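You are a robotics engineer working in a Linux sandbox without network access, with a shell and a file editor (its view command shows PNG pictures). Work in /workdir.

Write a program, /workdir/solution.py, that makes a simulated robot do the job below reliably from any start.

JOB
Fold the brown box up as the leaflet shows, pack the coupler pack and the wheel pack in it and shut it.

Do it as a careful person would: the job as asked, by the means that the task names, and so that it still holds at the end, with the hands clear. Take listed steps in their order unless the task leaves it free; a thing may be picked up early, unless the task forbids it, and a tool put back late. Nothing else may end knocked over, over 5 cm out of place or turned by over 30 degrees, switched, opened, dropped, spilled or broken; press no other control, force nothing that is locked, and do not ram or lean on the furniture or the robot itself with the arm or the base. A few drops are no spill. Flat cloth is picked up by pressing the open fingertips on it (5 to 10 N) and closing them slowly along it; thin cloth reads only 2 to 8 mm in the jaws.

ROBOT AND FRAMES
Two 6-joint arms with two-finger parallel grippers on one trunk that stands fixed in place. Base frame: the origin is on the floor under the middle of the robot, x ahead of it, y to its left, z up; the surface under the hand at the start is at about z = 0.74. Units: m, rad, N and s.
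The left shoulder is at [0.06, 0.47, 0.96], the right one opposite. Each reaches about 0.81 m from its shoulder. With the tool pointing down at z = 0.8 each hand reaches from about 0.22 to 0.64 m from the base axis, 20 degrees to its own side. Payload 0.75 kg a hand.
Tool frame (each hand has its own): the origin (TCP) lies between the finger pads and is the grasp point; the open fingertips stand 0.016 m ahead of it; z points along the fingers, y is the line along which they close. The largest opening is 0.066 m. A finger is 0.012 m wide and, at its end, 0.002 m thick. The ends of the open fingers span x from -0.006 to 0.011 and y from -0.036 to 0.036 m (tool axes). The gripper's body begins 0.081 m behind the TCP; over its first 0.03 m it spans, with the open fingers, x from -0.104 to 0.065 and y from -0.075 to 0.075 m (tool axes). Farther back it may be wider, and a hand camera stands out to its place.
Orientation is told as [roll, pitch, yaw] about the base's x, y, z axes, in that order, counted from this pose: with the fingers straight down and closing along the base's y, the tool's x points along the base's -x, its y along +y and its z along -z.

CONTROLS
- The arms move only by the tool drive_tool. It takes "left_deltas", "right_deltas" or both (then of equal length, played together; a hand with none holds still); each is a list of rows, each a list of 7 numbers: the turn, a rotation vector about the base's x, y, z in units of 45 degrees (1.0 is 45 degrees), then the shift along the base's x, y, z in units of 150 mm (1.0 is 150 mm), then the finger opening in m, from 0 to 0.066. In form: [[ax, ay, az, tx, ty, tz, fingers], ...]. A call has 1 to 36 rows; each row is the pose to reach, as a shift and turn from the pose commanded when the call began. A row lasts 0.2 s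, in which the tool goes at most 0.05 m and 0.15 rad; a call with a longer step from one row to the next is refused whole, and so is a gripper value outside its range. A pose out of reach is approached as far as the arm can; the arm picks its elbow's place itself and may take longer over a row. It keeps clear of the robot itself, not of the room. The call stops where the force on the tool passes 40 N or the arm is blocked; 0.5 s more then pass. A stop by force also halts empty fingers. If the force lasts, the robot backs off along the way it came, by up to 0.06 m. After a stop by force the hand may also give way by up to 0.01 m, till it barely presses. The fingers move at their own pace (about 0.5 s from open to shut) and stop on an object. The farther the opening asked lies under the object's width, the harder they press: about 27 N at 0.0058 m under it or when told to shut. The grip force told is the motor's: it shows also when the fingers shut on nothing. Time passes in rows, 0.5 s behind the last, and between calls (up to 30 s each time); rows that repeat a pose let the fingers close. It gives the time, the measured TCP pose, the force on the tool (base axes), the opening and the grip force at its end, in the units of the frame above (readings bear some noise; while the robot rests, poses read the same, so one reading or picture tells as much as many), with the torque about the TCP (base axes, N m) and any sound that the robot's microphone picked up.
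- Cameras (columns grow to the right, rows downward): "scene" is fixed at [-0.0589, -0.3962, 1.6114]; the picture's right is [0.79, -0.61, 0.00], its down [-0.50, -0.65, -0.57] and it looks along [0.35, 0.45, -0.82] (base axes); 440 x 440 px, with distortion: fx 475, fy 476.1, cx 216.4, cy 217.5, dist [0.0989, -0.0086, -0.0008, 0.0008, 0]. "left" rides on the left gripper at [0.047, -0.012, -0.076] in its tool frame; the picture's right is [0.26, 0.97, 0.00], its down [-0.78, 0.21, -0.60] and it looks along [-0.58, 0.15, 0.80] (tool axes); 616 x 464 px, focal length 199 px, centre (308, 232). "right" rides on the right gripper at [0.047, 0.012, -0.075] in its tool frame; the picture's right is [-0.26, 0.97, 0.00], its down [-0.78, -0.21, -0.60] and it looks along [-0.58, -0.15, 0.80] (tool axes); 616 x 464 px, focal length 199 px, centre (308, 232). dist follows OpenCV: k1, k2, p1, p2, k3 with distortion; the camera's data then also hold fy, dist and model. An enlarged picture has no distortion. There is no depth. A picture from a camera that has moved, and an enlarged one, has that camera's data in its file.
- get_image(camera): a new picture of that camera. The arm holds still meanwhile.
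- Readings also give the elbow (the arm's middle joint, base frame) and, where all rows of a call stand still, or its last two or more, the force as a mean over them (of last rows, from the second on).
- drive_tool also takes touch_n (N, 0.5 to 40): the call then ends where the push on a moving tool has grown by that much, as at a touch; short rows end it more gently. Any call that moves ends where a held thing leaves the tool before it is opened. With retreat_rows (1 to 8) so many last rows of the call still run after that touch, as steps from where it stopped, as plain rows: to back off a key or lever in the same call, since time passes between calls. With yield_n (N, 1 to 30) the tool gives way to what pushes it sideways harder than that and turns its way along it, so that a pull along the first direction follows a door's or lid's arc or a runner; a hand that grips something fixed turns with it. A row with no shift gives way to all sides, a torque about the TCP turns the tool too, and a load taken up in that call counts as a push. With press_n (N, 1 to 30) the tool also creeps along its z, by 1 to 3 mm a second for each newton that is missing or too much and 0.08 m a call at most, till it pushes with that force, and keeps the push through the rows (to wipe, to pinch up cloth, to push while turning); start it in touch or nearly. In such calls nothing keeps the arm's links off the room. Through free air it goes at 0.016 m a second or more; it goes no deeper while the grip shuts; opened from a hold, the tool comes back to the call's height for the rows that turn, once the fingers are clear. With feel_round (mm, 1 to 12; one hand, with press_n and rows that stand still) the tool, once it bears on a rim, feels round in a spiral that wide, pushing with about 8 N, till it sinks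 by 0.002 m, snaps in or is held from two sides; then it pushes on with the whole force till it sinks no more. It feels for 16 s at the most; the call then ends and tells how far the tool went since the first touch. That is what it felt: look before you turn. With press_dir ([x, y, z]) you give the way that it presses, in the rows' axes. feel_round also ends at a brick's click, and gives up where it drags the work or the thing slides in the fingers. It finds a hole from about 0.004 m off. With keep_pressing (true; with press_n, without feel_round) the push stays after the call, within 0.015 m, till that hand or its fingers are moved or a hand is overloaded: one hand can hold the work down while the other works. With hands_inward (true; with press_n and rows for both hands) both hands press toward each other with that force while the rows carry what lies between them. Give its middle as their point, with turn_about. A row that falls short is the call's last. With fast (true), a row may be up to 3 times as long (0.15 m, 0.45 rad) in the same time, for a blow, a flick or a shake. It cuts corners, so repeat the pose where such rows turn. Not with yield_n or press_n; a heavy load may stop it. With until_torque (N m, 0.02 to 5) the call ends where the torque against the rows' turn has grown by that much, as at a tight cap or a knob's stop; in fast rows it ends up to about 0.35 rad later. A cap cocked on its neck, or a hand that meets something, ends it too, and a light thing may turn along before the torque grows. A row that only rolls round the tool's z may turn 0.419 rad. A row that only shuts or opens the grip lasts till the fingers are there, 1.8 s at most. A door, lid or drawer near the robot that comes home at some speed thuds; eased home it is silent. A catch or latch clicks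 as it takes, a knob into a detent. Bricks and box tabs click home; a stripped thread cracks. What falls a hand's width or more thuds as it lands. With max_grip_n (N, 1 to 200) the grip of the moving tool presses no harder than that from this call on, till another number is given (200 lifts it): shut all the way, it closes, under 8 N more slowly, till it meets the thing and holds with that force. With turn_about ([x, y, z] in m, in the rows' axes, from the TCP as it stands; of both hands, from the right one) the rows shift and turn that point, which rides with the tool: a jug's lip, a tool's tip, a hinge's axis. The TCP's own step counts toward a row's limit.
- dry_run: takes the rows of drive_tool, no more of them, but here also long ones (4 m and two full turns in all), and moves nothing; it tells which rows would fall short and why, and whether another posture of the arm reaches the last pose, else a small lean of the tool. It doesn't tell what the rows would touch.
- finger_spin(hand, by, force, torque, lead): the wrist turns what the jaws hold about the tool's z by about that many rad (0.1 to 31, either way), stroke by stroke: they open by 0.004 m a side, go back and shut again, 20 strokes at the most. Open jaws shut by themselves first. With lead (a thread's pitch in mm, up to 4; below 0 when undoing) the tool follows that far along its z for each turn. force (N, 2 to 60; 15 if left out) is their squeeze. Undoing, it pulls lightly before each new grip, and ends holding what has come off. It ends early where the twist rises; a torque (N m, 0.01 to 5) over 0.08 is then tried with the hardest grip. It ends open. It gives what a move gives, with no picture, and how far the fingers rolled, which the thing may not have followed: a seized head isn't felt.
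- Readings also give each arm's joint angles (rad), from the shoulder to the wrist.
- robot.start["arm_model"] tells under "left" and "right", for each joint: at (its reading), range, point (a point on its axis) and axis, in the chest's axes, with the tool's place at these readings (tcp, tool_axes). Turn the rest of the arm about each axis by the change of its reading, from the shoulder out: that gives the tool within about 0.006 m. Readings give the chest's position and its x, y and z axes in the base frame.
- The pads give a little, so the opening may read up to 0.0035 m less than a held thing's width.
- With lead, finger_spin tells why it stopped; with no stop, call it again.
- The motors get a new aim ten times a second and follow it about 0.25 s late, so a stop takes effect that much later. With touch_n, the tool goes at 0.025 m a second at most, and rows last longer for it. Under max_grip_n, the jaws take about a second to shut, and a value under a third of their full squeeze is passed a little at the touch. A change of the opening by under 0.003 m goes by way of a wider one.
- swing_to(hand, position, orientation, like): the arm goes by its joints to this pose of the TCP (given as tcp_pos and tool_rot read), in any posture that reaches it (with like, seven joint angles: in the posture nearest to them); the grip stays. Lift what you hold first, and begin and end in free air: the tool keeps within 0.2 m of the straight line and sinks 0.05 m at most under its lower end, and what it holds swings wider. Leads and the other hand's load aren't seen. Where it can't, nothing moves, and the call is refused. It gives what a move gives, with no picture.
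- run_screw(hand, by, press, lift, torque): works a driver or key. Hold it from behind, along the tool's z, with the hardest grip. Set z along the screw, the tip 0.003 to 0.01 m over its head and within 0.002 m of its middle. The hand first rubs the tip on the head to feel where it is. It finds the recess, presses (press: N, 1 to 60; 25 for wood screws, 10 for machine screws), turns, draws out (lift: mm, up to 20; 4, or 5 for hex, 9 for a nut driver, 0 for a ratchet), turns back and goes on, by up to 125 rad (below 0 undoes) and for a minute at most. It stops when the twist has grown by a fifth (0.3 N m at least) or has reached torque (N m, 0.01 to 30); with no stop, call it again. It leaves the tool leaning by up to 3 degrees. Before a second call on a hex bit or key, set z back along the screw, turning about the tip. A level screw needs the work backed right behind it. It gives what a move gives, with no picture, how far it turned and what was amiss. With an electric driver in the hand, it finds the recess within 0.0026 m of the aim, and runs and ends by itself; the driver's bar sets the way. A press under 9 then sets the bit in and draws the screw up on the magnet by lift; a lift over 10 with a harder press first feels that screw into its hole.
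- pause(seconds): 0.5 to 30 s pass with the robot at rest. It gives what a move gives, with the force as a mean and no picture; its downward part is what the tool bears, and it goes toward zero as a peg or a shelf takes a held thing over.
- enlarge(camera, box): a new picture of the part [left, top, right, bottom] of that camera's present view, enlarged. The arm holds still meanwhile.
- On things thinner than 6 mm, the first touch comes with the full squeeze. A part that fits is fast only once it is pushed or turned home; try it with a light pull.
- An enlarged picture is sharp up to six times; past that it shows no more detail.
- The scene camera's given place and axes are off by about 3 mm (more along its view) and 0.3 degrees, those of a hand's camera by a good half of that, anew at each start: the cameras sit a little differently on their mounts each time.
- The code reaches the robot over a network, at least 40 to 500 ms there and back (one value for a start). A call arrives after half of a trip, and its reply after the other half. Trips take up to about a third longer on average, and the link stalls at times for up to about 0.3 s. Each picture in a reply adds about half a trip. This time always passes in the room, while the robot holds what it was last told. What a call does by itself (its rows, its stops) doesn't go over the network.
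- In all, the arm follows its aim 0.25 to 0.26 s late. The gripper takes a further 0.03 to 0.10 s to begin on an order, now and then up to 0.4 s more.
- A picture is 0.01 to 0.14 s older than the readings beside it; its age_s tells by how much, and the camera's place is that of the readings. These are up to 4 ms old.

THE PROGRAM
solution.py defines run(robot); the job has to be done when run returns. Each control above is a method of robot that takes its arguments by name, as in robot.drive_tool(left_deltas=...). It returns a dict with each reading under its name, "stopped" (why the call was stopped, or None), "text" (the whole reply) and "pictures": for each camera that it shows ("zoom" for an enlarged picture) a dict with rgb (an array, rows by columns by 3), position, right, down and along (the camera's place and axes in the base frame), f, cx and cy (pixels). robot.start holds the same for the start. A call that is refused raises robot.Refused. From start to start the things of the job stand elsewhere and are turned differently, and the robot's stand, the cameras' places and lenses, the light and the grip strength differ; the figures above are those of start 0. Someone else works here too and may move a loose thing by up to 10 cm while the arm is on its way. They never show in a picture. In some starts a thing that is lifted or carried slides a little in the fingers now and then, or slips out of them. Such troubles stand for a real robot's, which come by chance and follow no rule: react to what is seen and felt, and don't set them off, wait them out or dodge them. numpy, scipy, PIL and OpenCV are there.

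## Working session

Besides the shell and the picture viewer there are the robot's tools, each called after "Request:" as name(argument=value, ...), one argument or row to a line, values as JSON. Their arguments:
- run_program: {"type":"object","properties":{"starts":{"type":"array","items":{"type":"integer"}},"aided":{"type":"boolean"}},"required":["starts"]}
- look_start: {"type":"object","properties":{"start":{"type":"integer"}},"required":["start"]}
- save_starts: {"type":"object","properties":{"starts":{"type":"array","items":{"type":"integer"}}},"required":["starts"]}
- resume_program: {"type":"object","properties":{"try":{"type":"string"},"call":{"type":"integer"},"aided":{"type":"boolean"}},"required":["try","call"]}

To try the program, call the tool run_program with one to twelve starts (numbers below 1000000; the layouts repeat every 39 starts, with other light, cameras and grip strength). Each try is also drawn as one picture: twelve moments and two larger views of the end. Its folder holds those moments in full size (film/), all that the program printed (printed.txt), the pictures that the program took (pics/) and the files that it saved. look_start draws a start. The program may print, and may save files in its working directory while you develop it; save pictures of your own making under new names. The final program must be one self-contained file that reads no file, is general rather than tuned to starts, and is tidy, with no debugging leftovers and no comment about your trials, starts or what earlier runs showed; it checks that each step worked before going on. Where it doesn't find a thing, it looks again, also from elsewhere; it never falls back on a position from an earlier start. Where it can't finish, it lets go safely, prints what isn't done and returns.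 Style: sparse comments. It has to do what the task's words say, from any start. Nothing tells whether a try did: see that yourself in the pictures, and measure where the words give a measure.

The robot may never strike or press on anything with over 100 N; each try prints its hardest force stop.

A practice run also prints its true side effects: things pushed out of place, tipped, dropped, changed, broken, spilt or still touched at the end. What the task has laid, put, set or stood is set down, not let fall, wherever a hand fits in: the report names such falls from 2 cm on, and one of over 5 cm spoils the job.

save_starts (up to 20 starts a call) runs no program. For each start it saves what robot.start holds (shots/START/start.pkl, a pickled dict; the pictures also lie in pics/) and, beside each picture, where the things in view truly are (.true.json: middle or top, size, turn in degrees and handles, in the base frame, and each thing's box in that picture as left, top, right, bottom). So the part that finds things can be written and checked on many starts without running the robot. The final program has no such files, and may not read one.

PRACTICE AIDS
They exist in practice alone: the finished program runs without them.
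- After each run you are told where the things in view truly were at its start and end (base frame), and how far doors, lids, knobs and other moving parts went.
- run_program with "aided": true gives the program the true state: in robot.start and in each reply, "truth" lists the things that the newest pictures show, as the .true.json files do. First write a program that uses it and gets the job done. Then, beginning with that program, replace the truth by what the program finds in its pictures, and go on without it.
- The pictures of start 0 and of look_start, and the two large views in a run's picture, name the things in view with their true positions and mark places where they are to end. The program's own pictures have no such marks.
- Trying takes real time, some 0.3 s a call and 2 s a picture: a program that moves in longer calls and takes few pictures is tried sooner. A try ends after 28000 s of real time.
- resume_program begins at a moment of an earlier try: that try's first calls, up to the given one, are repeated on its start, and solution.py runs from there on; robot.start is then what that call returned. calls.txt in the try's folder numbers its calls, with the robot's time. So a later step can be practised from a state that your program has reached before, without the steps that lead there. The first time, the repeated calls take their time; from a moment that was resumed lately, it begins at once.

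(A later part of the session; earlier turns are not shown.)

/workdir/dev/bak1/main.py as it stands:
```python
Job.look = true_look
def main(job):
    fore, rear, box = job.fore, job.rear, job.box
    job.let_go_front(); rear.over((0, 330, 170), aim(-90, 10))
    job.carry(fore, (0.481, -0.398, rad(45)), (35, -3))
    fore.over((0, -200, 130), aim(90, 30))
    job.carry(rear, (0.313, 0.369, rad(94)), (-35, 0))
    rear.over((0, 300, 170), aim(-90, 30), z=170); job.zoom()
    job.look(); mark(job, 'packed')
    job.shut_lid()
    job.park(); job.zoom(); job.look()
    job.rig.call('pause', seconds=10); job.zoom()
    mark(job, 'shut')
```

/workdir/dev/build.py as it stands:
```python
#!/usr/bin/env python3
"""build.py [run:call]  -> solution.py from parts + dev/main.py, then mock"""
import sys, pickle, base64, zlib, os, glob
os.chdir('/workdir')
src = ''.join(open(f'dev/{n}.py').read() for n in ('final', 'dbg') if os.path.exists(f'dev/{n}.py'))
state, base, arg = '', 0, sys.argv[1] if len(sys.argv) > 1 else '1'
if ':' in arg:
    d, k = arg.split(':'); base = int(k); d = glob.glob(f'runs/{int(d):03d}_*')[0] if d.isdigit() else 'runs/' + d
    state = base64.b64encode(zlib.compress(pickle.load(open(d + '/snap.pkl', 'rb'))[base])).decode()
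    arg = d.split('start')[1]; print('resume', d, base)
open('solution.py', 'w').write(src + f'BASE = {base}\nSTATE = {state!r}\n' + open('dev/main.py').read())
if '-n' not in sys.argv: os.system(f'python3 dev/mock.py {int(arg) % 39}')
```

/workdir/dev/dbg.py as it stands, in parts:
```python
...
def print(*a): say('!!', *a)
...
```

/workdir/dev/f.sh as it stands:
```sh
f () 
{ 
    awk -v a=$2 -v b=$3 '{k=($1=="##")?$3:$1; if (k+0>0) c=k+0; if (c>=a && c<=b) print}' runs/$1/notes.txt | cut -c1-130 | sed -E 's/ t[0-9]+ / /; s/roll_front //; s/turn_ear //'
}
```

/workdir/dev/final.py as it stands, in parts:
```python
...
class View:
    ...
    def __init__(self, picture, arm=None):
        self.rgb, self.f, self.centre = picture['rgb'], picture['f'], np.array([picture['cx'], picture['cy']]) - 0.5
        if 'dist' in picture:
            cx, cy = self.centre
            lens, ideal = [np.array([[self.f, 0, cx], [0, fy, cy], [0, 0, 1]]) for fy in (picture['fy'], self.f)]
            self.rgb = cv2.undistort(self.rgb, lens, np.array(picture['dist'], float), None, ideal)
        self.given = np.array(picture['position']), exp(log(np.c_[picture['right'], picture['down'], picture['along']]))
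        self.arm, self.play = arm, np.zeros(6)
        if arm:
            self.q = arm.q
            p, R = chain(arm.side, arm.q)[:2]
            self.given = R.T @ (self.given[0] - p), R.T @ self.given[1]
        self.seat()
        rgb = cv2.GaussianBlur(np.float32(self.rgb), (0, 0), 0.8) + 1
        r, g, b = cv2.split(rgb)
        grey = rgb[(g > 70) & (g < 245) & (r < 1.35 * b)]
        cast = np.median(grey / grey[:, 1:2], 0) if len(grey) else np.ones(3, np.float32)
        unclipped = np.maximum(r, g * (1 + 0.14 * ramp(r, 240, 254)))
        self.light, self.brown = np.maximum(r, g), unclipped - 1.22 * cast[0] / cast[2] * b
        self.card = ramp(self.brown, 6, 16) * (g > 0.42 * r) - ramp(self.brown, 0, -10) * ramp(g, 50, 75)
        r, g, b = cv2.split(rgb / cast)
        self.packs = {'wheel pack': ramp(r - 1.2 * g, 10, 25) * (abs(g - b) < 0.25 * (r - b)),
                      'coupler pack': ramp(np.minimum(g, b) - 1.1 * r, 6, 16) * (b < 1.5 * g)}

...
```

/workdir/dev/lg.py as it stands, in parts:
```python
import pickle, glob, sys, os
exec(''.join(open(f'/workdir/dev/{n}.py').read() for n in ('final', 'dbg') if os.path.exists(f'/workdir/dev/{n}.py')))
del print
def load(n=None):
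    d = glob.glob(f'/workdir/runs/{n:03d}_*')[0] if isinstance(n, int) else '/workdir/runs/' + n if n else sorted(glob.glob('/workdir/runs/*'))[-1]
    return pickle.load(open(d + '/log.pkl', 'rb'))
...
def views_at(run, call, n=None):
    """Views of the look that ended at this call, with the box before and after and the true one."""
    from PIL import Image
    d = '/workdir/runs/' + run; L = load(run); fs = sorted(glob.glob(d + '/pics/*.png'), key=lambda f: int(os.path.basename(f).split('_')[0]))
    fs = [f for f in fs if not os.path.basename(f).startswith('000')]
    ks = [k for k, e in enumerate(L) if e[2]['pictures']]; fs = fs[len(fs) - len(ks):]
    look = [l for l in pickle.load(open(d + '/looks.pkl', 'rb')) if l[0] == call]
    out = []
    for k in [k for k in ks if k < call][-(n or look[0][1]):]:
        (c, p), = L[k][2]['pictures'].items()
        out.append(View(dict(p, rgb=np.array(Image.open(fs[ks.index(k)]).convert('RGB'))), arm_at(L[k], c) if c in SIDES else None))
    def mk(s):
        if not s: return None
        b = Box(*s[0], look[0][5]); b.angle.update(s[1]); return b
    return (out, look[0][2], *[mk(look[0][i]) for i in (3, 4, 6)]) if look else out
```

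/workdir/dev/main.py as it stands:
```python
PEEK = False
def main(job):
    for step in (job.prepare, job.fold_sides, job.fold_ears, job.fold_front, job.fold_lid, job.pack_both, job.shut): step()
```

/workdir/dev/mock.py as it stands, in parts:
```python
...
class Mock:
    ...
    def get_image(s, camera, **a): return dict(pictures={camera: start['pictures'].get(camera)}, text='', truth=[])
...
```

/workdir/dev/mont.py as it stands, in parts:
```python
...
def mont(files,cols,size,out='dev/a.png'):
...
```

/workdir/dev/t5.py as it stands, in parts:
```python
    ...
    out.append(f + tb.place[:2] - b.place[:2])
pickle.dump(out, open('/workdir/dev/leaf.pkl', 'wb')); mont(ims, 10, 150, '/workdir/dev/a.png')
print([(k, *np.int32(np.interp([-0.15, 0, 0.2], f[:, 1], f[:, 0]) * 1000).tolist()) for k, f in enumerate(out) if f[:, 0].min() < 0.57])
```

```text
truly, at the start (base frame, m): brown box middle [0.357, -0.129, 0.741], turned 4.0 degrees; coupler pack middle [0.404, 0.294, 0.748], turned -12.0 degrees; brown box inside top [0.357, -0.128, 0.743], turned 4.0 degrees; wheel pack middle [0.375, -0.39, 0.748], turned -90.0 degrees; brown box wall top middle [0.366, -0.253, 0.741], turned to -0.0 degrees (shut 90.0, open 0.0); brown box front wall middle [0.364, -0.224, 0.741], turned to -0.0 degrees (shut 90.0, open 0.0); brown box inner wall middle [0.368, -0.281, 0.741], turned to -0.0 degrees (shut 90.0, open 0.0); brown box right front ear middle [0.486, -0.215, 0.741], turned to -0.0 degrees (shut 90.0, open 0.0); brown box left lid wing middle [0.233, 0.049, 0.741], turned to 0.0 degrees (shut 90.0, open 0.0); brown box lid middle [0.344, 0.054, 0.741], turned to -0.0 degrees (shut 90.0, open 0.0); brown box left front ear middle [0.243, -0.233, 0.741],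 turned to -0.0 degrees (shut 90.0, open 0.0); brown box lid flap middle [0.338, 0.139, 0.741], turned to 0.0 degrees (shut 90.0, open 0.0); brown box right side middle [0.479, -0.121, 0.741], turned to 0.0 degrees (shut 90.0, open 0.0); brown box back wall middle [0.35, -0.035, 0.741], turned to -0.0 degrees (shut 90.0, open 0.0); brown box left back ear middle [0.229, -0.044, 0.741], turned to 0.0 degrees (shut 90.0, open 0.0); brown box left side middle [0.236, -0.138, 0.741], turned to 0.0 degrees (shut 90.0, open 0.0)
truly, at the end (base frame, m): brown box wall top middle [0.364, -0.08, 0.793], turned to 90.4 degrees (shut 90.0, open 0.0); brown box front wall middle [0.364, -0.083, 0.767], turned to 89.4 degrees (shut 90.0, open 0.0); brown box lid flap middle [0.364, -0.071, 0.77], turned to 86.5 degrees (shut 90.0, open 0.0); brown box inner wall middle [0.364, -0.076, 0.767], turned to 88.8 degrees (shut 90.0, open 0.0); brown box lid middle [0.368, -0.006, 0.792], turned to 93.3 degrees (shut 90.0, open 0.0); brown box left lid wing middle [0.276, -0.005, 0.772], turned to 90.2 degrees (shut 90.0, open 0.0); brown box right side middle [0.464, -0.018, 0.767], turned to 90.1 degrees (shut 90.0, open 0.0); brown box left side middle [0.271, -0.009, 0.767], turned to 90.1 degrees (shut 90.0, open 0.0); brown box back wall middle [0.371, 0.057, 0.767], turned to 87.6 degrees (shut 90.0, open 0.0); box leaflet middle [0.644, -0.01, 0.873], turned -79.0 degrees
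truly, parts that move: brown box wall top turns from 90 (shut) to 0 (open) degrees: -0 at the start, -0.1 to 97.4 on the way, 90.4 at the end; brown box front wall turns from 90 (shut) to 0 (open) degrees: -0 at the start, -3.1 to 90.6 on the way, 89.4 at the end; brown box inner wall turns from 90 (shut) to 0 (open) degrees: -0 at the start, -0 to 109.5 on the way, 88.8 at the end; brown box right front ear turns from 90 (shut) to 0 (open) degrees: -0 at the start, -69.9 to 141.9 on the way, 89.6 at the end; brown box left lid wing turns from 90 (shut) to 0 (open) degrees: 0 at the start, 0 to 153.7 on the way, 90.2 at the end; brown box lid turns from 90 (shut) to 0 (open) degrees: -0 at the start, -5.9 to 93.3 on the way, 93.3 at the end; brown box left front ear turns from 90 (shut) to 0 (open) degrees: -0 at the start, -65.9 to 142.9 on the way, 89.6 at the end; brown box lid flap turns from 90 (shut) to 0 (open) degrees: 0 at the start, -31.5 to 118.4 on the way, 86.5 at the end
The box is folded, packed and shut.

start 1024: the program ran to its end; ended at 672 s after 228 calls; force stops 0; side effects: none; picture: runs/066_start1024/film.png
truly, at the start (base frame, m): brown box middle [0.435, -0.051, 0.741], turned -9.0 degrees; coupler pack middle [0.406, 0.349, 0.748], turned -77.0 degrees; brown box inside top [0.436, -0.05, 0.743], turned -9.0 degrees; wheel pack middle [0.465, -0.356, 0.748], turned -126.0 degrees; brown box left lid wing middle [0.355, 0.151, 0.741], turned to 0.0 degrees (shut 90.0, open 0.0); brown box left back ear middle [0.33, 0.061, 0.741], turned to 0.0 degrees (shut 90.0, open 0.0); brown box lid middle [0.464, 0.131, 0.741], turned to -0.0 degrees (shut 90.0, open 0.0); brown box back wall middle [0.45, 0.042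, 0.741], turned to -0.0 degrees (shut 90.0, open 0.0); brown box left side middle [0.315, -0.032, 0.741], turned to 0.0 degrees (shut 90.0, open 0.0); brown box lid flap middle [0.477, 0.215, 0.741], turned to 0.0 degrees (shut 90.0, open 0.0); brown box inner wall middle [0.412, -0.202, 0.741], turned to -0.0 degrees (shut 90.0, open 0.0); brown box wall top middle [0.416, -0.174, 0.741], turned to -0.0 degrees (shut 90.0, open 0.0); brown box front wall middle [0.421, -0.145, 0.741], turned to -0.0 degrees (shut 90.0, open 0.0); brown box left front ear middle [0.3, -0.126, 0.741], turned to -0.0 degrees (shut 90.0, open 0.0); brown box right lid wing middle [0.574, 0.116, 0.741], turned to 0.0 degrees (shut 90.0, open 0.0); brown box right back ear middle [0.571, 0.023, 0.741], turned to 0.0 degrees (shut 90.0, open 0.0)
truly, at the end (base frame, m): brown box middle [0.371, -0.022, 0.741], turned -2.0 degrees; brown box wall top middle [0.368, -0.088, 0.792], turned to 92.0 degrees (shut 90.0, open 0.0); brown box lid flap middle [0.369, -0.079, 0.77], turned to 86.7 degrees (shut 90.0, open 0.0); brown box front wall middle [0.368, -0.091, 0.767], turned to 89.4 degrees (shut 90.0, open 0.0); brown box inner wall middle [0.368, -0.084, 0.767], turned to 87.2 degrees (shut 90.0, open 0.0); brown box lid middle [0.371, -0.015, 0.792], turned to 93.0 degrees (shut 90.0, open 0.0); brown box left lid wing middle [0.28, -0.013, 0.773], turned to 90.9 degrees (shut 90.0, open 0.0); brown box right side middle [0.468, -0.026, 0.767], turned to 90.1 degrees (shut 90.0, open 0.0); brown box left side middle [0.275, -0.018, 0.767], turned to 90.0 degrees (shut 90.0, open 0.0); brown box back wall middle [0.374, 0.048, 0.767], turned to 87.5 degrees (shut 90.0, open 0.0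)
truly, parts that move: brown box left lid wing turns from 90 (shut) to 0 (open) degrees: 0 at the start, 0 to 154.8 on the way, 90.9 at the end; brown box left back ear turns from 90 (shut) to 0 (open) degrees: 0 at the start, -60.4 to 150.8 on the way, 90 at the end; brown box lid turns from 90 (shut) to 0 (open) degrees: -0 at the start, -4.1 to 93.7 on the way, 93 at the end; brown box back wall turns from 90 (shut) to 0 (open) degrees: -0 at the start, -3.5 to 90.5 on the way, 87.5 at the end; brown box left side turns from 90 (shut) to 0 (open) degrees: 0 at the start, 0 to 155.3 on the way, 90 at the end; brown box lid flap turns from 90 (shut) to 0 (open) degrees: 0 at the start, -27.7 to 124.6 on the way, 86.7 at the end; brown box inner wall turns from 90 (shut) to 0 (open) degrees: -0 at the start, -0 to 109.5 on the way, 87.2 at the end; brown box wall top turns from 90 (shut) to 0 (open) degrees: -0 at the start, -0.2 to 97.3 on the way, 92 at the end
The box is folded, packed and shut.

start 1025: the program ran to its end; ended at 778 s after 259 calls; force stops 0; side effects: none; picture: runs/066_start1025/film.png
truly, at the start (base frame, m): brown box middle [0.39, -0.009, 0.741], turned 13.0 degrees; coupler pack middle [0.348, 0.402, 0.748], turned -135.0 degrees; brown box inside top [0.389, -0.007, 0.743], turned 13.0 degrees; wheel pack middle [0.402, -0.428, 0.748], turned -147.0 degrees; brown box inner wall middle [0.425, -0.157, 0.741], turned to -0.0 degrees (shut 90.0, open 0.0); brown box wall top middle [0.418, -0.129, 0.741], turned to -0.0 degrees (shut 90.0, open 0.0); brown box left front ear middle [0.293, -0.129, 0.741], turned to -0.0 degrees (shut 90.0, open 0.0); brown box front wall middle [0.411, -0.101, 0.741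], turned to -0.0 degrees (shut 90.0, open 0.0); brown box back wall middle [0.368, 0.084, 0.741], turned to -0.0 degrees (shut 90.0, open 0.0); brown box lid middle [0.347, 0.171, 0.741], turned to -0.0 degrees (shut 90.0, open 0.0); brown box left side middle [0.271, -0.037, 0.741], turned to 0.0 degrees (shut 90.0, open 0.0); brown box left back ear middle [0.249, 0.055, 0.741], turned to 0.0 degrees (shut 90.0, open 0.0); brown box left lid wing middle [0.238, 0.148, 0.741], turned to 0.0 degrees (shut 90.0, open 0.0); brown box right front ear middle [0.53, -0.073, 0.741], turned to -0.0 degrees (shut 90.0, open 0.0); brown box right back ear middle [0.487, 0.111, 0.741], turned to 0.0 degrees (shut 90.0, open 0.0); brown box right lid wing middle [0.454, 0.199, 0.741], turned to 0.0 degrees (shut 90.0, open 0.0)
truly, at the end (base frame, m): brown box wall top middle [0.365, -0.077, 0.793], turned to 89.0 degrees (shut 90.0, open 0.0); brown box front wall middle [0.365, -0.081, 0.767], turned to 89.4 degrees (shut 90.0, open 0.0); brown box lid flap middle [0.365, -0.069, 0.77], turned to 86.6 degrees (shut 90.0, open 0.0); brown box inner wall middle [0.365, -0.073, 0.768], turned to 90.2 degrees (shut 90.0, open 0.0); brown box lid middle [0.369, -0.004, 0.792], turned to 93.1 degrees (shut 90.0, open 0.0); brown box left lid wing middle [0.277, -0.002, 0.773], turned to 90.2 degrees (shut 90.0, open 0.0); brown box left side middle [0.272, -0.006, 0.767], turned to 90.1 degrees (shut 90.0, open 0.0); brown box right side middle [0.465, -0.016, 0.767], turned to 89.7 degrees (shut 90.0, open 0.0); brown box back wall middle [0.372, 0.059, 0.767], turned to 87.5 degrees (shut 90.0, open 0.0); box leaflet middle [0.724, 0.077, 0.873], turned -88.0 degrees
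truly, parts that move: brown box inner wall turns from 90 (shut) to 0 (open) degrees: -0 at the start, -0 to 105 on the way, 90.2 at the end; brown box wall top turns from 90 (shut) to 0 (open) degrees: -0 at the start, -0.1 to 97.1 on the way, 89 at the end; brown box left front ear turns from 90 (shut) to 0 (open) degrees: -0 at the start, -72.6 to 142.6 on the way, 89.6 at the end; brown box front wall turns from 90 (shut) to 0 (open) degrees: -0 at the start, -1.6 to 90.6 on the way, 89.4 at the end; brown box back wall turns from 90 (shut) to 0 (open) degrees: -0 at the start, -3.8 to 90.5 on the way, 87.5 at the end; brown box lid turns from 90 (shut) to 0 (open) degrees: -0 at the start, -5.7 to 93.7 on the way, 93.1 at the end; brown box left side turns from 90 (shut) to 0 (open) degrees: 0 at the start, 0 to 159.1 on the way, 90.1 at the end; brown box left back ear turns from 90 (shut) to 0 (open) degrees: 0 at the start, -72.6 to 148.6 on the way, 89.5 at the end
While trying to fold up the far side: the right hand cannot reach [ 0.492 -0.022  0.825].
While trying to fold up the far side: the right hand cannot reach [ 0.493 -0.022  0.825].
While trying to fold up the far side: the right hand cannot reach [ 0.492 -0.023  0.825].
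While trying to fold up the far side: the right hand cannot reach [ 0.492 -0.024  0.825].
The box is folded, packed and shut.
```

```bash
cd /workdir && ls runs/066_start1019 runs/066_start1019/film && ls runs/066_start1019/pics | tail -8 && tail -30 runs/066_start1019/calls.txt | cut -c1-200; cat dev/mont.py
```

```text
runs/066_start1019:
calls.txt
film
film.png
pics
printed.txt
solution.py

runs/066_start1019/film:
00_0s.png
01_29s.png
02_66s.png
03_93s.png
04_154s.png
05_198s.png
06_287s.png
07_365s.png
08_506s.png
09_630s.png
10_827s.png
11_886s.png
320_left.json
320_left.png
321_right.json
321_right.png
332_left.json
332_left.png
333_right.json
333_right.png
254 782.5 s drive_tool
255 785.0 s drive_tool
256 795.9 s pause
257 800.8 s drive_tool
258 801.2 s get_image
259 801.8 s get_image
260 807.6 s drive_tool
261 809.3 s drive_tool
262 817.4 s drive_tool
263 820.3 s drive_tool
264 824.4 s drive_tool
265 827.1 s drive_tool
266 829.8 s drive_tool
267 831.2 s drive_tool
268 834.4 s drive_tool
269 837.1 s drive_tool
270 844.8 s drive_tool
271 845.2 s get_image
272 845.8 s get_image
273 851.7 s drive_tool
274 856.8 s drive_tool
275 859.5 s drive_tool
276 861.9 s drive_tool
277 864.2 s drive_tool
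278 866.5 s drive_tool
279 869.0 s drive_tool
280 879.9 s pause
281 884.8 s drive_tool
282 885.1 s get_image
283 885.7 s get_image
import sys,glob
from PIL import Image,ImageDraw
def mont(files,cols,size,out='dev/a.png'):
    ims=[Image.open(f).convert('RGB') if isinstance(f,str) else Image.fromarray(f) for f in files]
    ims=[m.resize((int(m.width*size/m.height),size),Image.LANCZOS) for m in ims]
    w=max(m.width for m in ims); rows=-(-len(ims)//cols)
    W=Image.new('RGB',(w*cols,size*rows))
    for i,m in enumerate(ims):
        if isinstance(files[i],str): ImageDraw.Draw(m).text((3,3),files[i].split('/')[-1][:-4],fill=(255,0,255),font_size=16)
        W.paste(m,(w*(i%cols),size*(i//cols)))
    W.save(out)
if __name__=='__main__':
    pat,cols,size=sys.argv[1],int(sys.argv[2]),int(sys.argv[3])
    d=sorted(glob.glob('runs/*'))[-1]
    fs=sorted(sum([glob.glob(p if p.startswith('runs') else d+'/'+p) for p in pat.split(',')],[]))
    if len(sys.argv)>4: fs=eval('fs['+sys.argv[4]+']') if ':' in sys.argv[4] else [fs[int(i)] for i in sys.argv[4].split(',')]
    print(len(fs)); mont(fs,cols,size)
```

```bash
cd /workdir && cat runs/066_start1019/pics/332_left.json | head -c 500; echo; cat > dev/chk.py <<'P'
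"""chk.py RUN: for each start, the last view with the packs in sight, and the two last views, cropped round the box"""
import sys, glob, json, os, numpy as np, cv2
from PIL import Image
sys.path.insert(0, '/workdir/dev')
from mont import mont
def crop(f, c=(0.367, -0.005, 0.77), r=0.135):
    j = json.load(open(f[:-3] + 'json')); im = np.array(Image.open(f).convert('RGB'))
    d = np.array(c) - j['position']; z = d @ j['along']
    u, v, k = j['cx'] + j['f'] * (d @ j['right']) / z, j['cy'] + j['f'] * (d @ j['down']) / z, j['f'] * r / z
    return cv2.getRectSubPix(im, (int(2 * k), int(2 * k)), (u, v)) if 20 < k < 200 else im[:9, :9] * 0
def packs(im):
    r, g, b = np.float32(im).transpose(2, 0, 1)
    return min(((g > 1.25 * r + 10) & (b > 1.25 * r + 10)).sum(), ((r > 1.9 * g + 10) & (abs(g - b) < 25)).sum())
if __name__ == '__main__':
    out = []
    for d in sorted(glob.glob(f'/workdir/runs/{int(sys.argv[1]):03d}_*')):
        fs = sorted(glob.glob(d + '/pics/*.png'), key=lambda f: int(os.path.basename(f).split('_')[0]))
        pre = next((im for im in map(crop, fs[::-1][2:30]) if packs(im) > 150), crop(fs[-3]))
        pre = cv2.resize(pre, (215, 215)); cv2.putText(pre, d.split('start')[1], (2, 16), 0, 0.6, (255, 0, 255), 2)
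        out += [pre, crop(fs[-2]), crop(fs[-1])]
    mont(out, 6, 215, '/workdir/dev/a.png')
P
python3 dev/chk.py 66
```

```text
{"position": [0.3447, 0.2891, 1.0779], "right": [0.9633, 0.2633, -0.0536], "down": [0.2143, -0.6324, 0.7444], "along": [0.1621, -0.7286, -0.6655], "f": 199.2, "cx": 308.0, "cy": 232.0, "age_s": 0.075}
```

View /workdir/dev/a.png

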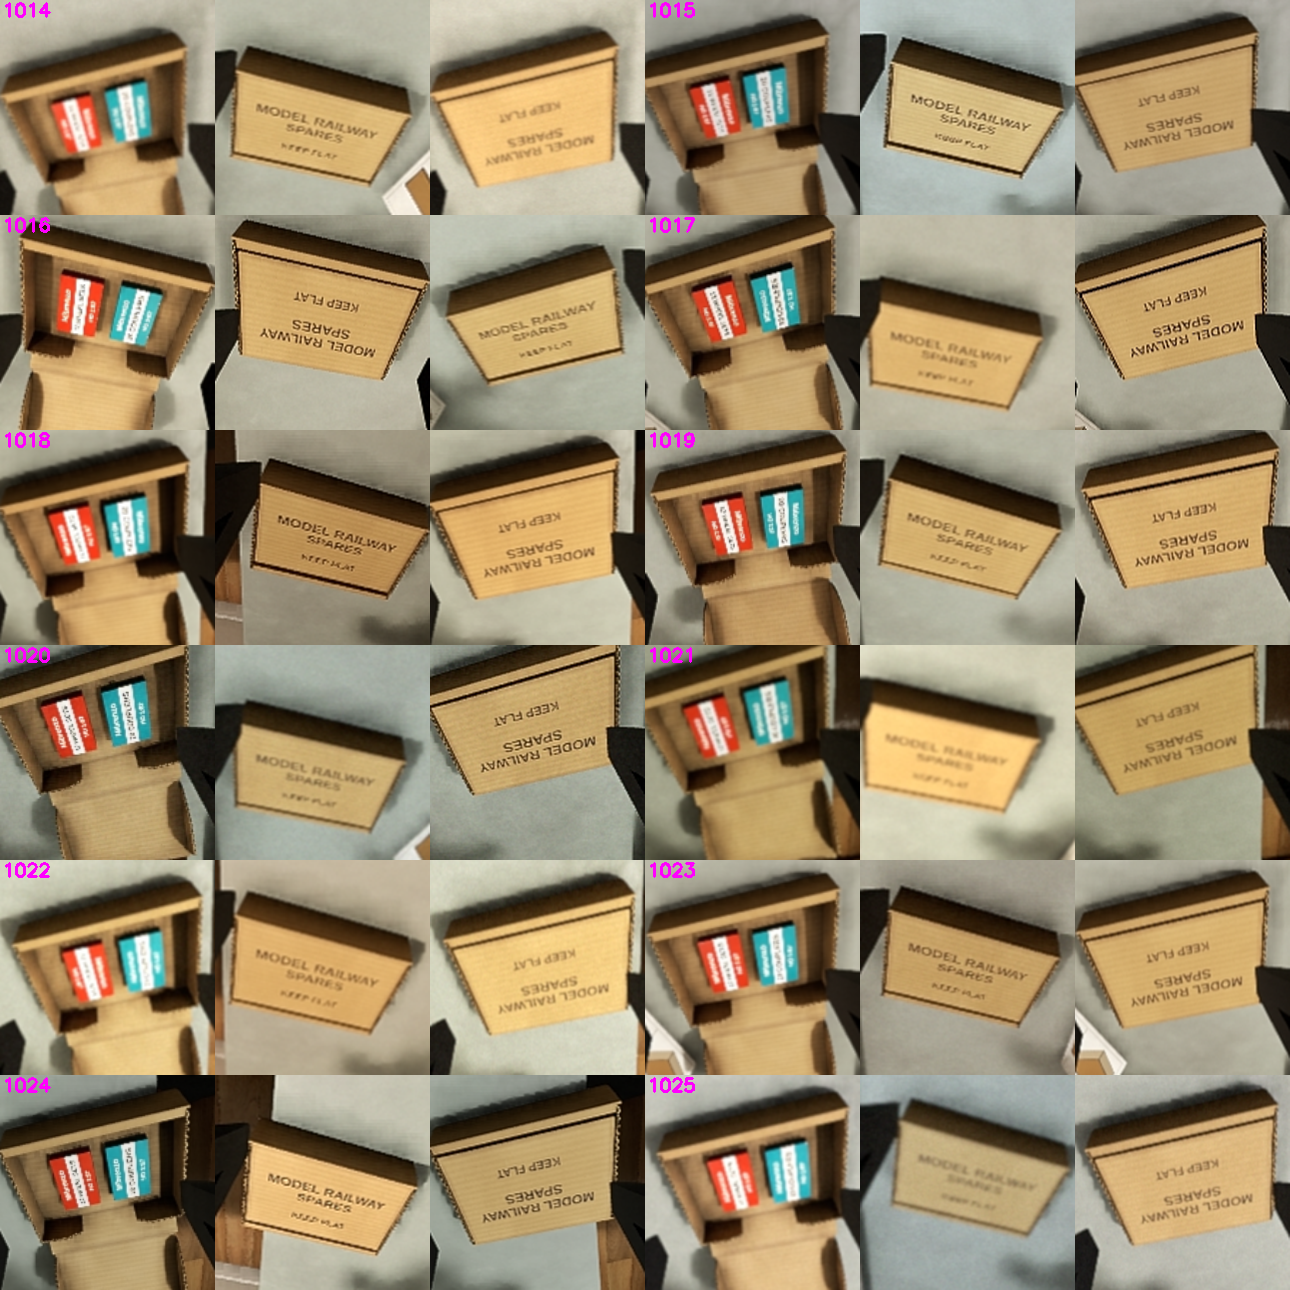

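```bash
cd /workdir && cp dev/final.py dev/bak1/final_066.py && python3 dev/build.py 1019 -n
```

```text
(no output)
```

Request:
run_program(
  starts=[1019,1025],
  aided=true,
)

```text
start 1019: the program ran to its end; ended at 841 s after 272 calls; force stops 0; side effects: none; picture: runs/067_start1019/film.png
truly, at the start (base frame, m): brown box middle [0.347, -0.109, 0.741], turned -38.0 degrees; coupler pack middle [0.477, 0.218, 0.748], turned 138.0 degrees; brown box inside top [0.348, -0.108, 0.743], turned -38.0 degrees; wheel pack middle [0.537, -0.302, 0.748], turned 141.0 degrees; brown box right front ear middle [0.385, -0.259, 0.741], turned to -0.0 degrees (shut 90.0, open 0.0); brown box right side middle [0.444, -0.184, 0.741], turned to 0.0 degrees (shut 90.0, open 0.0); brown box left lid wing middle [0.373, 0.107, 0.741], turned to 0.0 degrees (shut 90.0, open 0.0); brown box left back ear middle [0.308, 0.04, 0.741], turned to 0.0 degrees (shut 90.0, open 0.0); brown box wall top middle [0.271, -0.207, 0.741], turned to -0.0 degrees (shut 90.0, open 0.0); brown box front wall middle [0.289, -0.184, 0.741], turned to -0.0 degrees (shut 90.0, open 0.0); brown box inner wall middle [0.254, -0.229, 0.741], turned to -0.0 degrees (shut 90.0, open 0.0); brown box lid middle [0.459, 0.037, 0.741], turned to -0.0 degrees (shut 90.0, open 0.0); brown box back wall middle [0.405, -0.034, 0.741], turned to -0.0 degrees (shut 90.0, open 0.0); brown box left side middle [0.25, -0.034, 0.741], turned to 0.0 degrees (shut 90.0, open 0.0); brown box right back ear middle [0.501, -0.109, 0.741], turned to 0.0 degrees (shut 90.0, open 0.0); brown box lid flap middle [0.511, 0.104, 0.741], turned to 0.0 degrees (shut 90.0, open 0.0)
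truly, at the end (base frame, m): brown box wall top middle [0.365, -0.084, 0.793], turned to 88.5 degrees (shut 90.0, open 0.0); brown box front wall middle [0.365, -0.087, 0.767], turned to 89.4 degrees (shut 90.0, open 0.0); brown box lid flap middle [0.365, -0.075, 0.769], turned to 86.2 degrees (shut 90.0, open 0.0); brown box inner wall middle [0.365, -0.08, 0.768], turned to 90.7 degrees (shut 90.0, open 0.0); brown box lid middle [0.367, -0.011, 0.791], turned to 93.5 degrees (shut 90.0, open 0.0); brown box left lid wing middle [0.276, -0.01, 0.772], turned to 90.7 degrees (shut 90.0, open 0.0); brown box left side middle [0.271, -0.015, 0.767], turned to 89.9 degrees (shut 90.0, open 0.0); brown box back wall middle [0.369, 0.052, 0.767], turned to 87.6 degrees (shut 90.0, open 0.0); brown box right side middle [0.464, -0.021, 0.767], turned to 89.9 degrees (shut 90.0, open 0.0); box leaflet middle [0.735, 0.008, 0.873], turned -92.0 degrees
truly, parts that move: brown box right front ear turns from 90 (shut) to 0 (open) degrees: -0 at the start, -68 to 142.1 on the way, 89.6 at the end; brown box right side turns from 90 (shut) to 0 (open) degrees: 0 at the start, 0 to 157.9 on the way, 89.9 at the end; brown box left lid wing turns from 90 (shut) to 0 (open) degrees: 0 at the start, 0 to 153.9 on the way, 90.7 at the end; brown box left back ear turns from 90 (shut) to 0 (open) degrees: 0 at the start, -64.8 to 151.3 on the way, 89.5 at the end; brown box wall top turns from 90 (shut) to 0 (open) degrees: -0 at the start, -0.1 to 97.4 on the way, 88.5 at the end; brown box front wall turns from 90 (shut) to 0 (open) degrees: -0 at the start, -6.1 to 90.5 on the way, 89.4 at the end; brown box inner wall turns from 90 (shut) to 0 (open) degrees: -0 at the start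, -0 to 109.2 on the way, 90.7 at the end; brown box lid turns from 90 (shut) to 0 (open) degrees: -0 at the start, -3.6 to 93.5 on the way, 93.5 at the end

start 1025: the program ran to its end; ended at 1015 s after 350 calls; force stops 0; side effects: none; picture: runs/067_start1025/film.png
truly, at the start (base frame, m): brown box middle [0.39, -0.009, 0.741], turned 13.0 degrees; coupler pack middle [0.348, 0.402, 0.748], turned -135.0 degrees; brown box inside top [0.389, -0.007, 0.743], turned 13.0 degrees; wheel pack middle [0.402, -0.428, 0.748], turned -147.0 degrees; brown box inner wall middle [0.425, -0.157, 0.741], turned to -0.0 degrees (shut 90.0, open 0.0); brown box wall top middle [0.418, -0.129, 0.741], turned to -0.0 degrees (shut 90.0, open 0.0); brown box left front ear middle [0.293, -0.129, 0.741], turned to -0.0 degrees (shut 90.0, open 0.0); brown box front wall middle [0.411, -0.101, 0.741], turned to -0.0 degrees (shut 90.0, open 0.0); brown box back wall middle [0.368, 0.084, 0.741], turned to -0.0 degrees (shut 90.0, open 0.0); brown box lid middle [0.347, 0.171, 0.741], turned to -0.0 degrees (shut 90.0, open 0.0); brown box left side middle [0.271, -0.037, 0.741], turned to 0.0 degrees (shut 90.0, open 0.0); brown box left back ear middle [0.249, 0.055, 0.741], turned to 0.0 degrees (shut 90.0, open 0.0); brown box left lid wing middle [0.238, 0.148, 0.741], turned to 0.0 degrees (shut 90.0, open 0.0); brown box right front ear middle [0.53, -0.073, 0.741], turned to -0.0 degrees (shut 90.0, open 0.0); brown box right back ear middle [0.487, 0.111, 0.741], turned to 0.0 degrees (shut 90.0, open 0.0); brown box right lid wing middle [0.454, 0.199, 0.741], turned to 0.0 degrees (shut 90.0, open 0.0)
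truly, at the end (base frame, m): brown box wall top middle [0.364, -0.082, 0.793], turned to 86.1 degrees (shut 90.0, open 0.0); brown box front wall middle [0.364, -0.085, 0.767], turned to 89.4 degrees (shut 90.0, open 0.0); brown box inner wall middle [0.364, -0.078, 0.768], turned to 93.1 degrees (shut 90.0, open 0.0); brown box lid flap middle [0.364, -0.073, 0.767], turned to 85.2 degrees (shut 90.0, open 0.0); brown box lid middle [0.364, -0.008, 0.79], turned to 94.5 degrees (shut 90.0, open 0.0); brown box left lid wing middle [0.272, -0.011, 0.771], turned to 90.0 degrees (shut 90.0, open 0.0); brown box left side middle [0.267, -0.016, 0.767], turned to 89.7 degrees (shut 90.0, open 0.0); brown box right side middle [0.461, -0.015, 0.767], turned to 89.7 degrees (shut 90.0, open 0.0); brown box back wall middle [0.364, 0.055, 0.767], turned to 87.6 degrees (shut 90.0, open 0.0); box leaflet middle [0.724, 0.077, 0.873], turned -88.0 degrees
truly, parts that move: brown box inner wall turns from 90 (shut) to 0 (open) degrees: -0 at the start, -0 to 116 on the way, 93.1 at the end; brown box wall top turns from 90 (shut) to 0 (open) degrees: -0 at the start, -0.3 to 97.4 on the way, 86.1 at the end; brown box left front ear turns from 90 (shut) to 0 (open) degrees: -0 at the start, -56.2 to 142.7 on the way, 89.6 at the end; brown box front wall turns from 90 (shut) to 0 (open) degrees: -0 at the start, -1.3 to 90.7 on the way, 89.4 at the end; brown box back wall turns from 90 (shut) to 0 (open) degrees: -0 at the start, -3.6 to 90.5 on the way, 87.6 at the end; brown box lid turns from 90 (shut) to 0 (open) degrees: -0 at the start, -7.7 to 94.5 on the way, 94.5 at the end; brown box left side turns from 90 (shut) to 0 (open) degrees: 0 at the start, 0 to 154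 on the way, 89.7 at the end; brown box left back ear turns from 90 (shut) to 0 (open) degrees: 0 at the start, -56.2 to 148.2 on the way, 89.5 at the end
```

```bash
cd /workdir && cp dev/final.py solution.py; python3 dev/s.py 67
```

```text
067_start1019 DONE qmin 0.86 survey@18 carry@35 slidex2@45 side@52 slide@57 side@67 slide@72 sidex3@93 slide@98 side@108 earx2@126 centre@133 earx2@151 rock@159 front@179 tabs@184 back@194 wingx2@215 flap@225 carryx2@261 lid@272
     165 stopped in row 4 (right hand): the held thing left the tool; the commanded pose is now the measured one
     166 stopped in row 2 (right hand): the held thing left the tool; the commanded pose is now the measured one
067_start1025 DONE qmin 0.83 survey@18 slidex3@33 sidex8@82 slide@87 sidex2@104 slide@109 sidex3@130 slide@135 side@145 earx2@163 centre@170 earx2@188 rock@196 front@221 centre@228 frontx2@258 tabs@263 back@273 wingx2@294 flap@304 carryx2@339 lid@350
      While trying to fold up the far side: the right hand cannot reach [ 0.5 -0.   0.7].
      While trying to fold up the far side: the right hand cannot reach [ 0.5 -0.   0.8].
      While trying to fold up the far side: the right hand cannot reach [ 0.5 -0.   0.8].
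      While trying to fold up the far side: the right hand cannot reach [ 0.5 -0.   0.8].
      While trying to fold up the far side: the right hand cannot reach [ 0.5 -0.   0.8].
      While trying to fold up the far side: the right hand cannot reach [ 0.5 -0.   0.8].
      While trying to fold up the far side: the right hand cannot reach [ 0.5 -0.   0.8].
      While trying to fold up the far side: the right hand cannot reach [ 0.5 -0.   0.8].
```

```bash
cd /workdir && . dev/f.sh; f 067_start1025 18 48; echo ...; f 067_start1025 196 263
```

```text
## survey 18 at 390 -13 13.6 err 0.5 -4.5 0.2 q0.97/12
19 act l: e -1,-0,0 F 4,-2,9 w0.0/24 r: e 2,-0,-1 F -1,2,12 w0.0/26
20 achieve l: e -4,-2,-0 F -9,4,12 w0.0/24 r: e 5,-4,-1 F 9,4,0 w0.0/26
## look 23 at 377 -9 6.9 err 0.3 -4.8 0.2 q0.99/2
24 act l: e -1,-0,-0 F 4,-4,10 w0.0/26 r: e -0,-0,-1 F 0,2,13 w0.0/26
25 achieve l: e -5,1,0 F -9,5,14 w0.0/26 r: e 3,-2,-0 F 9,4,1 w0.0/26
## look 28 at 372 -9 5.1 err 0.7 -4.7 0.2 q0.98/2
29 act l: e -3,0,0 F 1,0,15 w0.0/26 r: e -1,0,-1 F -2,1,8 w0.0/22
30 achieve l: e -5,-0,0 F -10,7,17 w0.0/26 r: e 2,-3,-1 F 8,4,-0 w0.0/23
## look 33 at 368 -10 3.4 err 0.7 -4.5 0.3 q0.98/2
34 raise_side l: e -1,-1,-0 F 2,-2,18 w65.9/0 r: e 1,1,5 F 1,2,-3 w66.0/0
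35 raise_side r: e 1,0,-2 F 7,5,7 w65.6/0
!! While trying to fold up the far side: the right hand cannot reach [ 0.5 -0.   0.7].
36 let_go l: e -0,-0,-3 F 4,-7,-6 w66.0/0 r: e 1,-1,-0 F -10,-7,5 w65.9/0
37 let_go l: e -1,1,-0 F 5,-7,-5 w66.0/0 r: e 1,0,3 F 16,13,-2 w66.0/0
## look 40 at 368 -11 3.7 err 0.6 -4.7 0.2 q0.97/2
41 raise_side l: e -2,-0,-1 F 4,-5,19 w65.9/0 r: e -1,-0,-1 F 3,2,-2 w66.0/0
!! While trying to fold up the far side: the right hand cannot reach [ 0.5 -0.   0.8].
42 let_go l: e -1,-1,-0 F 5,-7,-5 w66.0/0 r: e -2,-1,-2 F 8,7,2 w66.0/0
43 let_go l: e -2,2,-0 F 0,-2,-5 w66.0/0 r: e -2,-1,-1 F 1,2,-5 w66.0/0
## look 46 at 368 -11 3.8 err 0.7 -4.7 0.1 q0.98/2
47 raise_side l: e -2,-1,-1 F -2,2,22 w66.0/0 r: e 0,0,-3 F -2,-3,0 w66.0/0
!! While trying to fold up the far side: the right hand cannot reach [ 0.5 -0.   0.8].
48 let_go l: e 1,-0,-0 F 5,-7,-5 w66.0/0 r: e -0,0,-1 F -0,-0,3 w66.0/0
...
## look 196 at 374 -10 -6.1 err 0.5 -3.6 0.2 q0.96/2 front=21
197 l: e 2,-1,0 F 1,-1,20 w20.4/0 r: e -2,-2,1 F 4,4,-1 w65.8/0
199 r: e 2,1,1 F -6,-8,6 w65.7/0
200 r: e 2,1,1 F -5,-7,4 w47.9/0
201 r: e 3,-0,-0 F -6,-8,6 w41.0/0
202 r: e 3,2,12 F 1,2,0 w34.0/1 !! stopped in row 4 (right hand): the held thing left the tool; the commanded pose
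203 l: e 3,1,0 F -5,7,21 w20.1/0 r: e -0,1,1 F -0,1,7 w31.2/2
204 r: e -1,2,3 F -6,-7,5 w30.6/1
205 squeeze_front l: e 2,-2,-0 F -5,7,9 w20.2/0 r: e -0,2,1 F 2,2,2 w45.6/0
206 squeeze_front r: e -1,2,-0 F -2,-5,6 w33.9/20
207 squeeze_front r: e -3,2,1 F 2,7,-5 w27.5/31
208 squeeze_front r: e -1,-2,-0 F 7,8,-4 w28.7/7
209 squeeze_front r: e -1,-4,-1 F 4,4,-1 w28.3/4
210 squeeze_front r: e -3,1,-0 F 9,13,0 w23.4/30
211 squeeze_front r: e -3,1,-0 F -4,-4,0 w26.2/16
212 squeeze_front r: e -3,1,-0 F -3,-2,-0 w26.2/17
213 squeeze_front r: e -3,3,-0 F 6,12,-5 w23.6/31
214 squeeze_front r: e -3,4,1 F -2,-1,-0 w26.4/18
215 squeeze_front r: e -4,3,0 F -1,-1,0 w26.3/17
216 squeeze_front r: e -5,4,1 F 7,15,-4 w23.6/31
!! While trying to lock the front wall: the front wall is not between the fingers.
217 let_go l: e 1,-1,-1 F 7,-6,-6 w38.3/0 r: e -1,-3,1 F 6,8,-4 w23.3/30
218 let_go l: e -0,1,1 F 6,-5,-5 w38.3/0 r: e 1,-2,3 F -1,0,-6 w42.5/5
## look 221 at 370 -46 -5.8 err 0.8 -4.1 0.2 q0.83/2 fbe=92(87) front=53 top=60(44) inner=49(68)
222 take l: e -4,1,-3 F 6,-2,-0 w66.0/0 r: e -1,1,-0 F 1,1,3 w35.6/0
223 take r: e -1,1,-1 F 2,0,9 w1.8/33
224 act r: e 1,0,-1 F -5,-9,2 w1.8/33
225 achieve r: e -0,2,0 F 0,-1,-5 w29.8/0
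## look 228 at 368 -11 -3.3 err 0.8 -4.2 0.1 q0.88/2
229 l: e 1,-0,0 F 0,3,20 w20.4/0 r: e -1,-2,0 F 6,6,1 w65.8/0
230 r: e 1,-0,1 F -6,-10,2 w66.0/0
231 r: e 1,-2,-1 F 8,6,-4 w48.2/1
232 r: e -0,-3,-2 F -5,-8,3 w48.0/0
233 r: e 0,-1,1 F -6,-8,6 w41.1/0
234 r: e -4,-4,-7 F -4,-7,4 w30.8/0
235 r: e -2,-0,-3 F -7,-6,3 w26.9/1
236 squeeze_front l: e 1,-0,-0 F -7,8,10 w20.6/1 r: e -1,0,-3 F -6,-6,3 w26.9/1
237 squeeze_front r: e -1,0,-3 F -6,-6,2 w26.9/0
238 squeeze_front r: e -4,-0,-4 F 8,13,-0 w8.3/33
239 squeeze_front r: e 1,-1,3 F -5,-5,18 w8.9/9
240 squeeze_front r: e 2,-1,1 F -1,-0,-6 w25.9/0
## look 243 at 367 -13 -3.2 err 0.3 -3.9 0.1 q0.90/2 top=65(52)
244 l: e -0,-1,-0 F -0,1,21 w19.6/0 r: e -2,-3,1 F 1,1,-2 w65.9/0
245 r: e 0,2,1 F -8,-10,3 w66.0/0
246 r: e 3,-1,1 F 8,4,-3 w48.3/1
247 r: e 1,-2,-2 F -7,-9,3 w48.2/1
248 r: e 0,-1,-2 F -5,-8,5 w41.3/0
249 r: e -2,-2,-6 F -5,-8,3 w31.5/1
250 r: e -1,1,-1 F -6,-7,4 w27.7/1
251 squeeze_front l: e 1,-1,0 F -4,7,10 w19.6/0 r: e -1,1,-2 F -6,-6,3 w27.6/0
252 squeeze_front r: e -0,2,-2 F -4,-5,4 w27.6/0
253 squeeze_front r: e -2,3,-3 F 7,13,-5 w8.3/33
254 squeeze_front r: e 0,0,2 F -1,0,21 w9.0/12
255 squeeze_front r: e 3,1,2 F -1,-1,-5 w25.9/0
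## look 258 at 367 -14 -3.0 err -0.1 -4.6 -0.0 q0.95/2 ffe=92 nfe=113(90) front=92 top=51(76) inner=132(103)
259 seat_tabs l: e -2,1,-0 F 5,-4,-1 w66.0/0 r: e -0,-0,-4 F 5,6,20 w39.8/0 ** heard: click, click
260 seat_tabs r: e -0,-1,-5 F 4,5,20 w39.9/0
## look 263 at 367 -15 -3.0 err 0.0 -4.2 0.1 q0.95/2 top=52(90) inner=136(89)
```

```bash
cd /workdir && sed -n '172,262p' runs/066_start1019/calls.txt | awk '{printf "%s:%s%s ", $1, $2, substr($4,1,1)}'; ls runs/066_start1019/pics/*.png | xargs -n1 basename | sort -n | tail -40 | tr '\n' ' '
```

```text
172:512.2d 173:513.8d 174:519.6d 175:521.5d 176:529.6d 177:535.8d 178:538.1d 179:544.2d 180:544.7g 181:545.3g 182:550.9d 183:552.6d 184:560.8d 185:565.1d 186:572.7d 187:579.5p 188:585.5d 189:587.8d 190:595.1d 191:595.5g 192:596.2g 193:601.3d 194:603.0d 195:609.9d 196:617.6d 197:624.6p 198:630.1d 199:632.4d 200:639.5d 201:640.0g 202:640.6g 203:646.1d 204:647.8d 205:653.1d 206:658.5d 207:662.4p 208:666.3d 209:668.6d 210:674.5d 211:674.9g 212:675.5g 213:679.4d 214:679.9g 215:681.8d 216:682.2g 217:684.9d 218:685.4g 219:689.6d 220:690.0g 221:692.3d 222:692.7g 223:694.6d 224:700.1d 225:702.1d 226:710.2d 227:713.1d 228:715.6d 229:716.0g 230:716.6g 231:720.8d 232:721.2g 233:723.1d 234:723.6g 235:726.4d 236:726.7g 237:731.7d 238:732.1g 239:734.5d 240:734.9g 241:736.8d 242:744.0d 243:745.9d 244:754.0d 245:756.3d 246:758.8d 247:759.3g 248:759.9g 249:766.5d 250:772.8d 251:775.5d 252:777.8d 253:780.2d 254:782.5d 255:785.0d 256:795.9p 257:800.8d 258:801.2g 259:801.8g 260:807.6d 261:809.3d 262:817.4d 153_left.png 154_right.png 164_left.png 165_right.png 174_left.png 175_right.png 183_left.png 184_right.png 204_left.png 205_right.png 210_left.png 211_right.png 221_left.png 222_right.png 234_left.png 235_right.png 245_left.png 246_right.png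 256_left.png 257_right.png 259_right.png 261_right.png 263_right.png 265_right.png 267_right.png 275_left.png 276_right.png 278_left.png 280_left.png 282_left.png 284_left.png 286_left.png 294_left.png 295_right.png 306_left.png 307_right.png 320_left.png 321_right.png 332_left.png 333_right.png 
```

```bash
cd /workdir/dev && PYTHONPATH=.:$PYTHONPATH python3 - <<'P'
from chk import *
d='/workdir/runs/066_start1019/pics/'
mont([crop(d+f+'.png', (0.365,0.04,0.79), 0.19) for f in '234_left 245_left 294_left 306_left 320_left 235_right 246_right 295_right 307_right 321_right'.split()], 5, 300, '/workdir/dev/a.png')
P
```

```text
(no output)
```

View /workdir/dev/a.png

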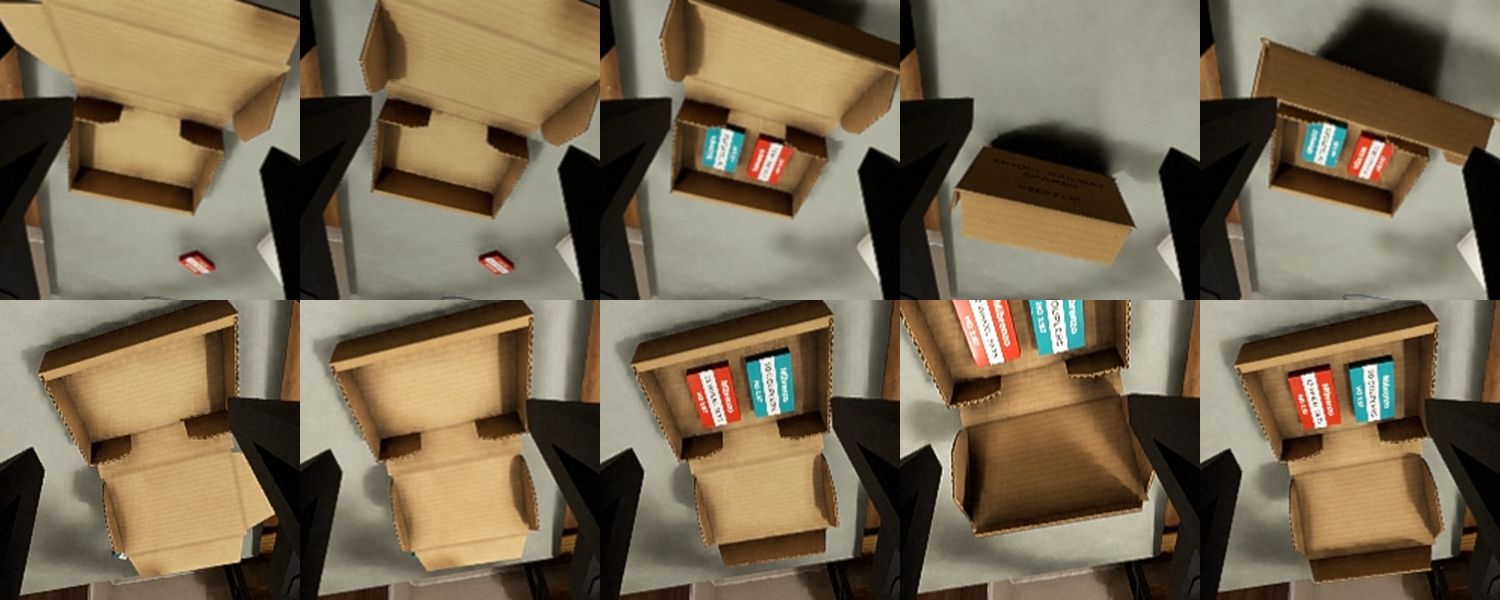

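```bash
cd /workdir && cat > solution.py <<'P'
def run(robot):
    s = robot.start
    print(s['stopped'], s['left_width'], s['right_width'], s['left_wrist_force'], s['left_tcp_pos'], s['left_joint angles'])
    robot.get_image(camera='left'); robot.get_image(camera='right')
    robot.enlarge(camera='scene', box=[120, 100, 320, 300])
P
```

```text
(no output)
```

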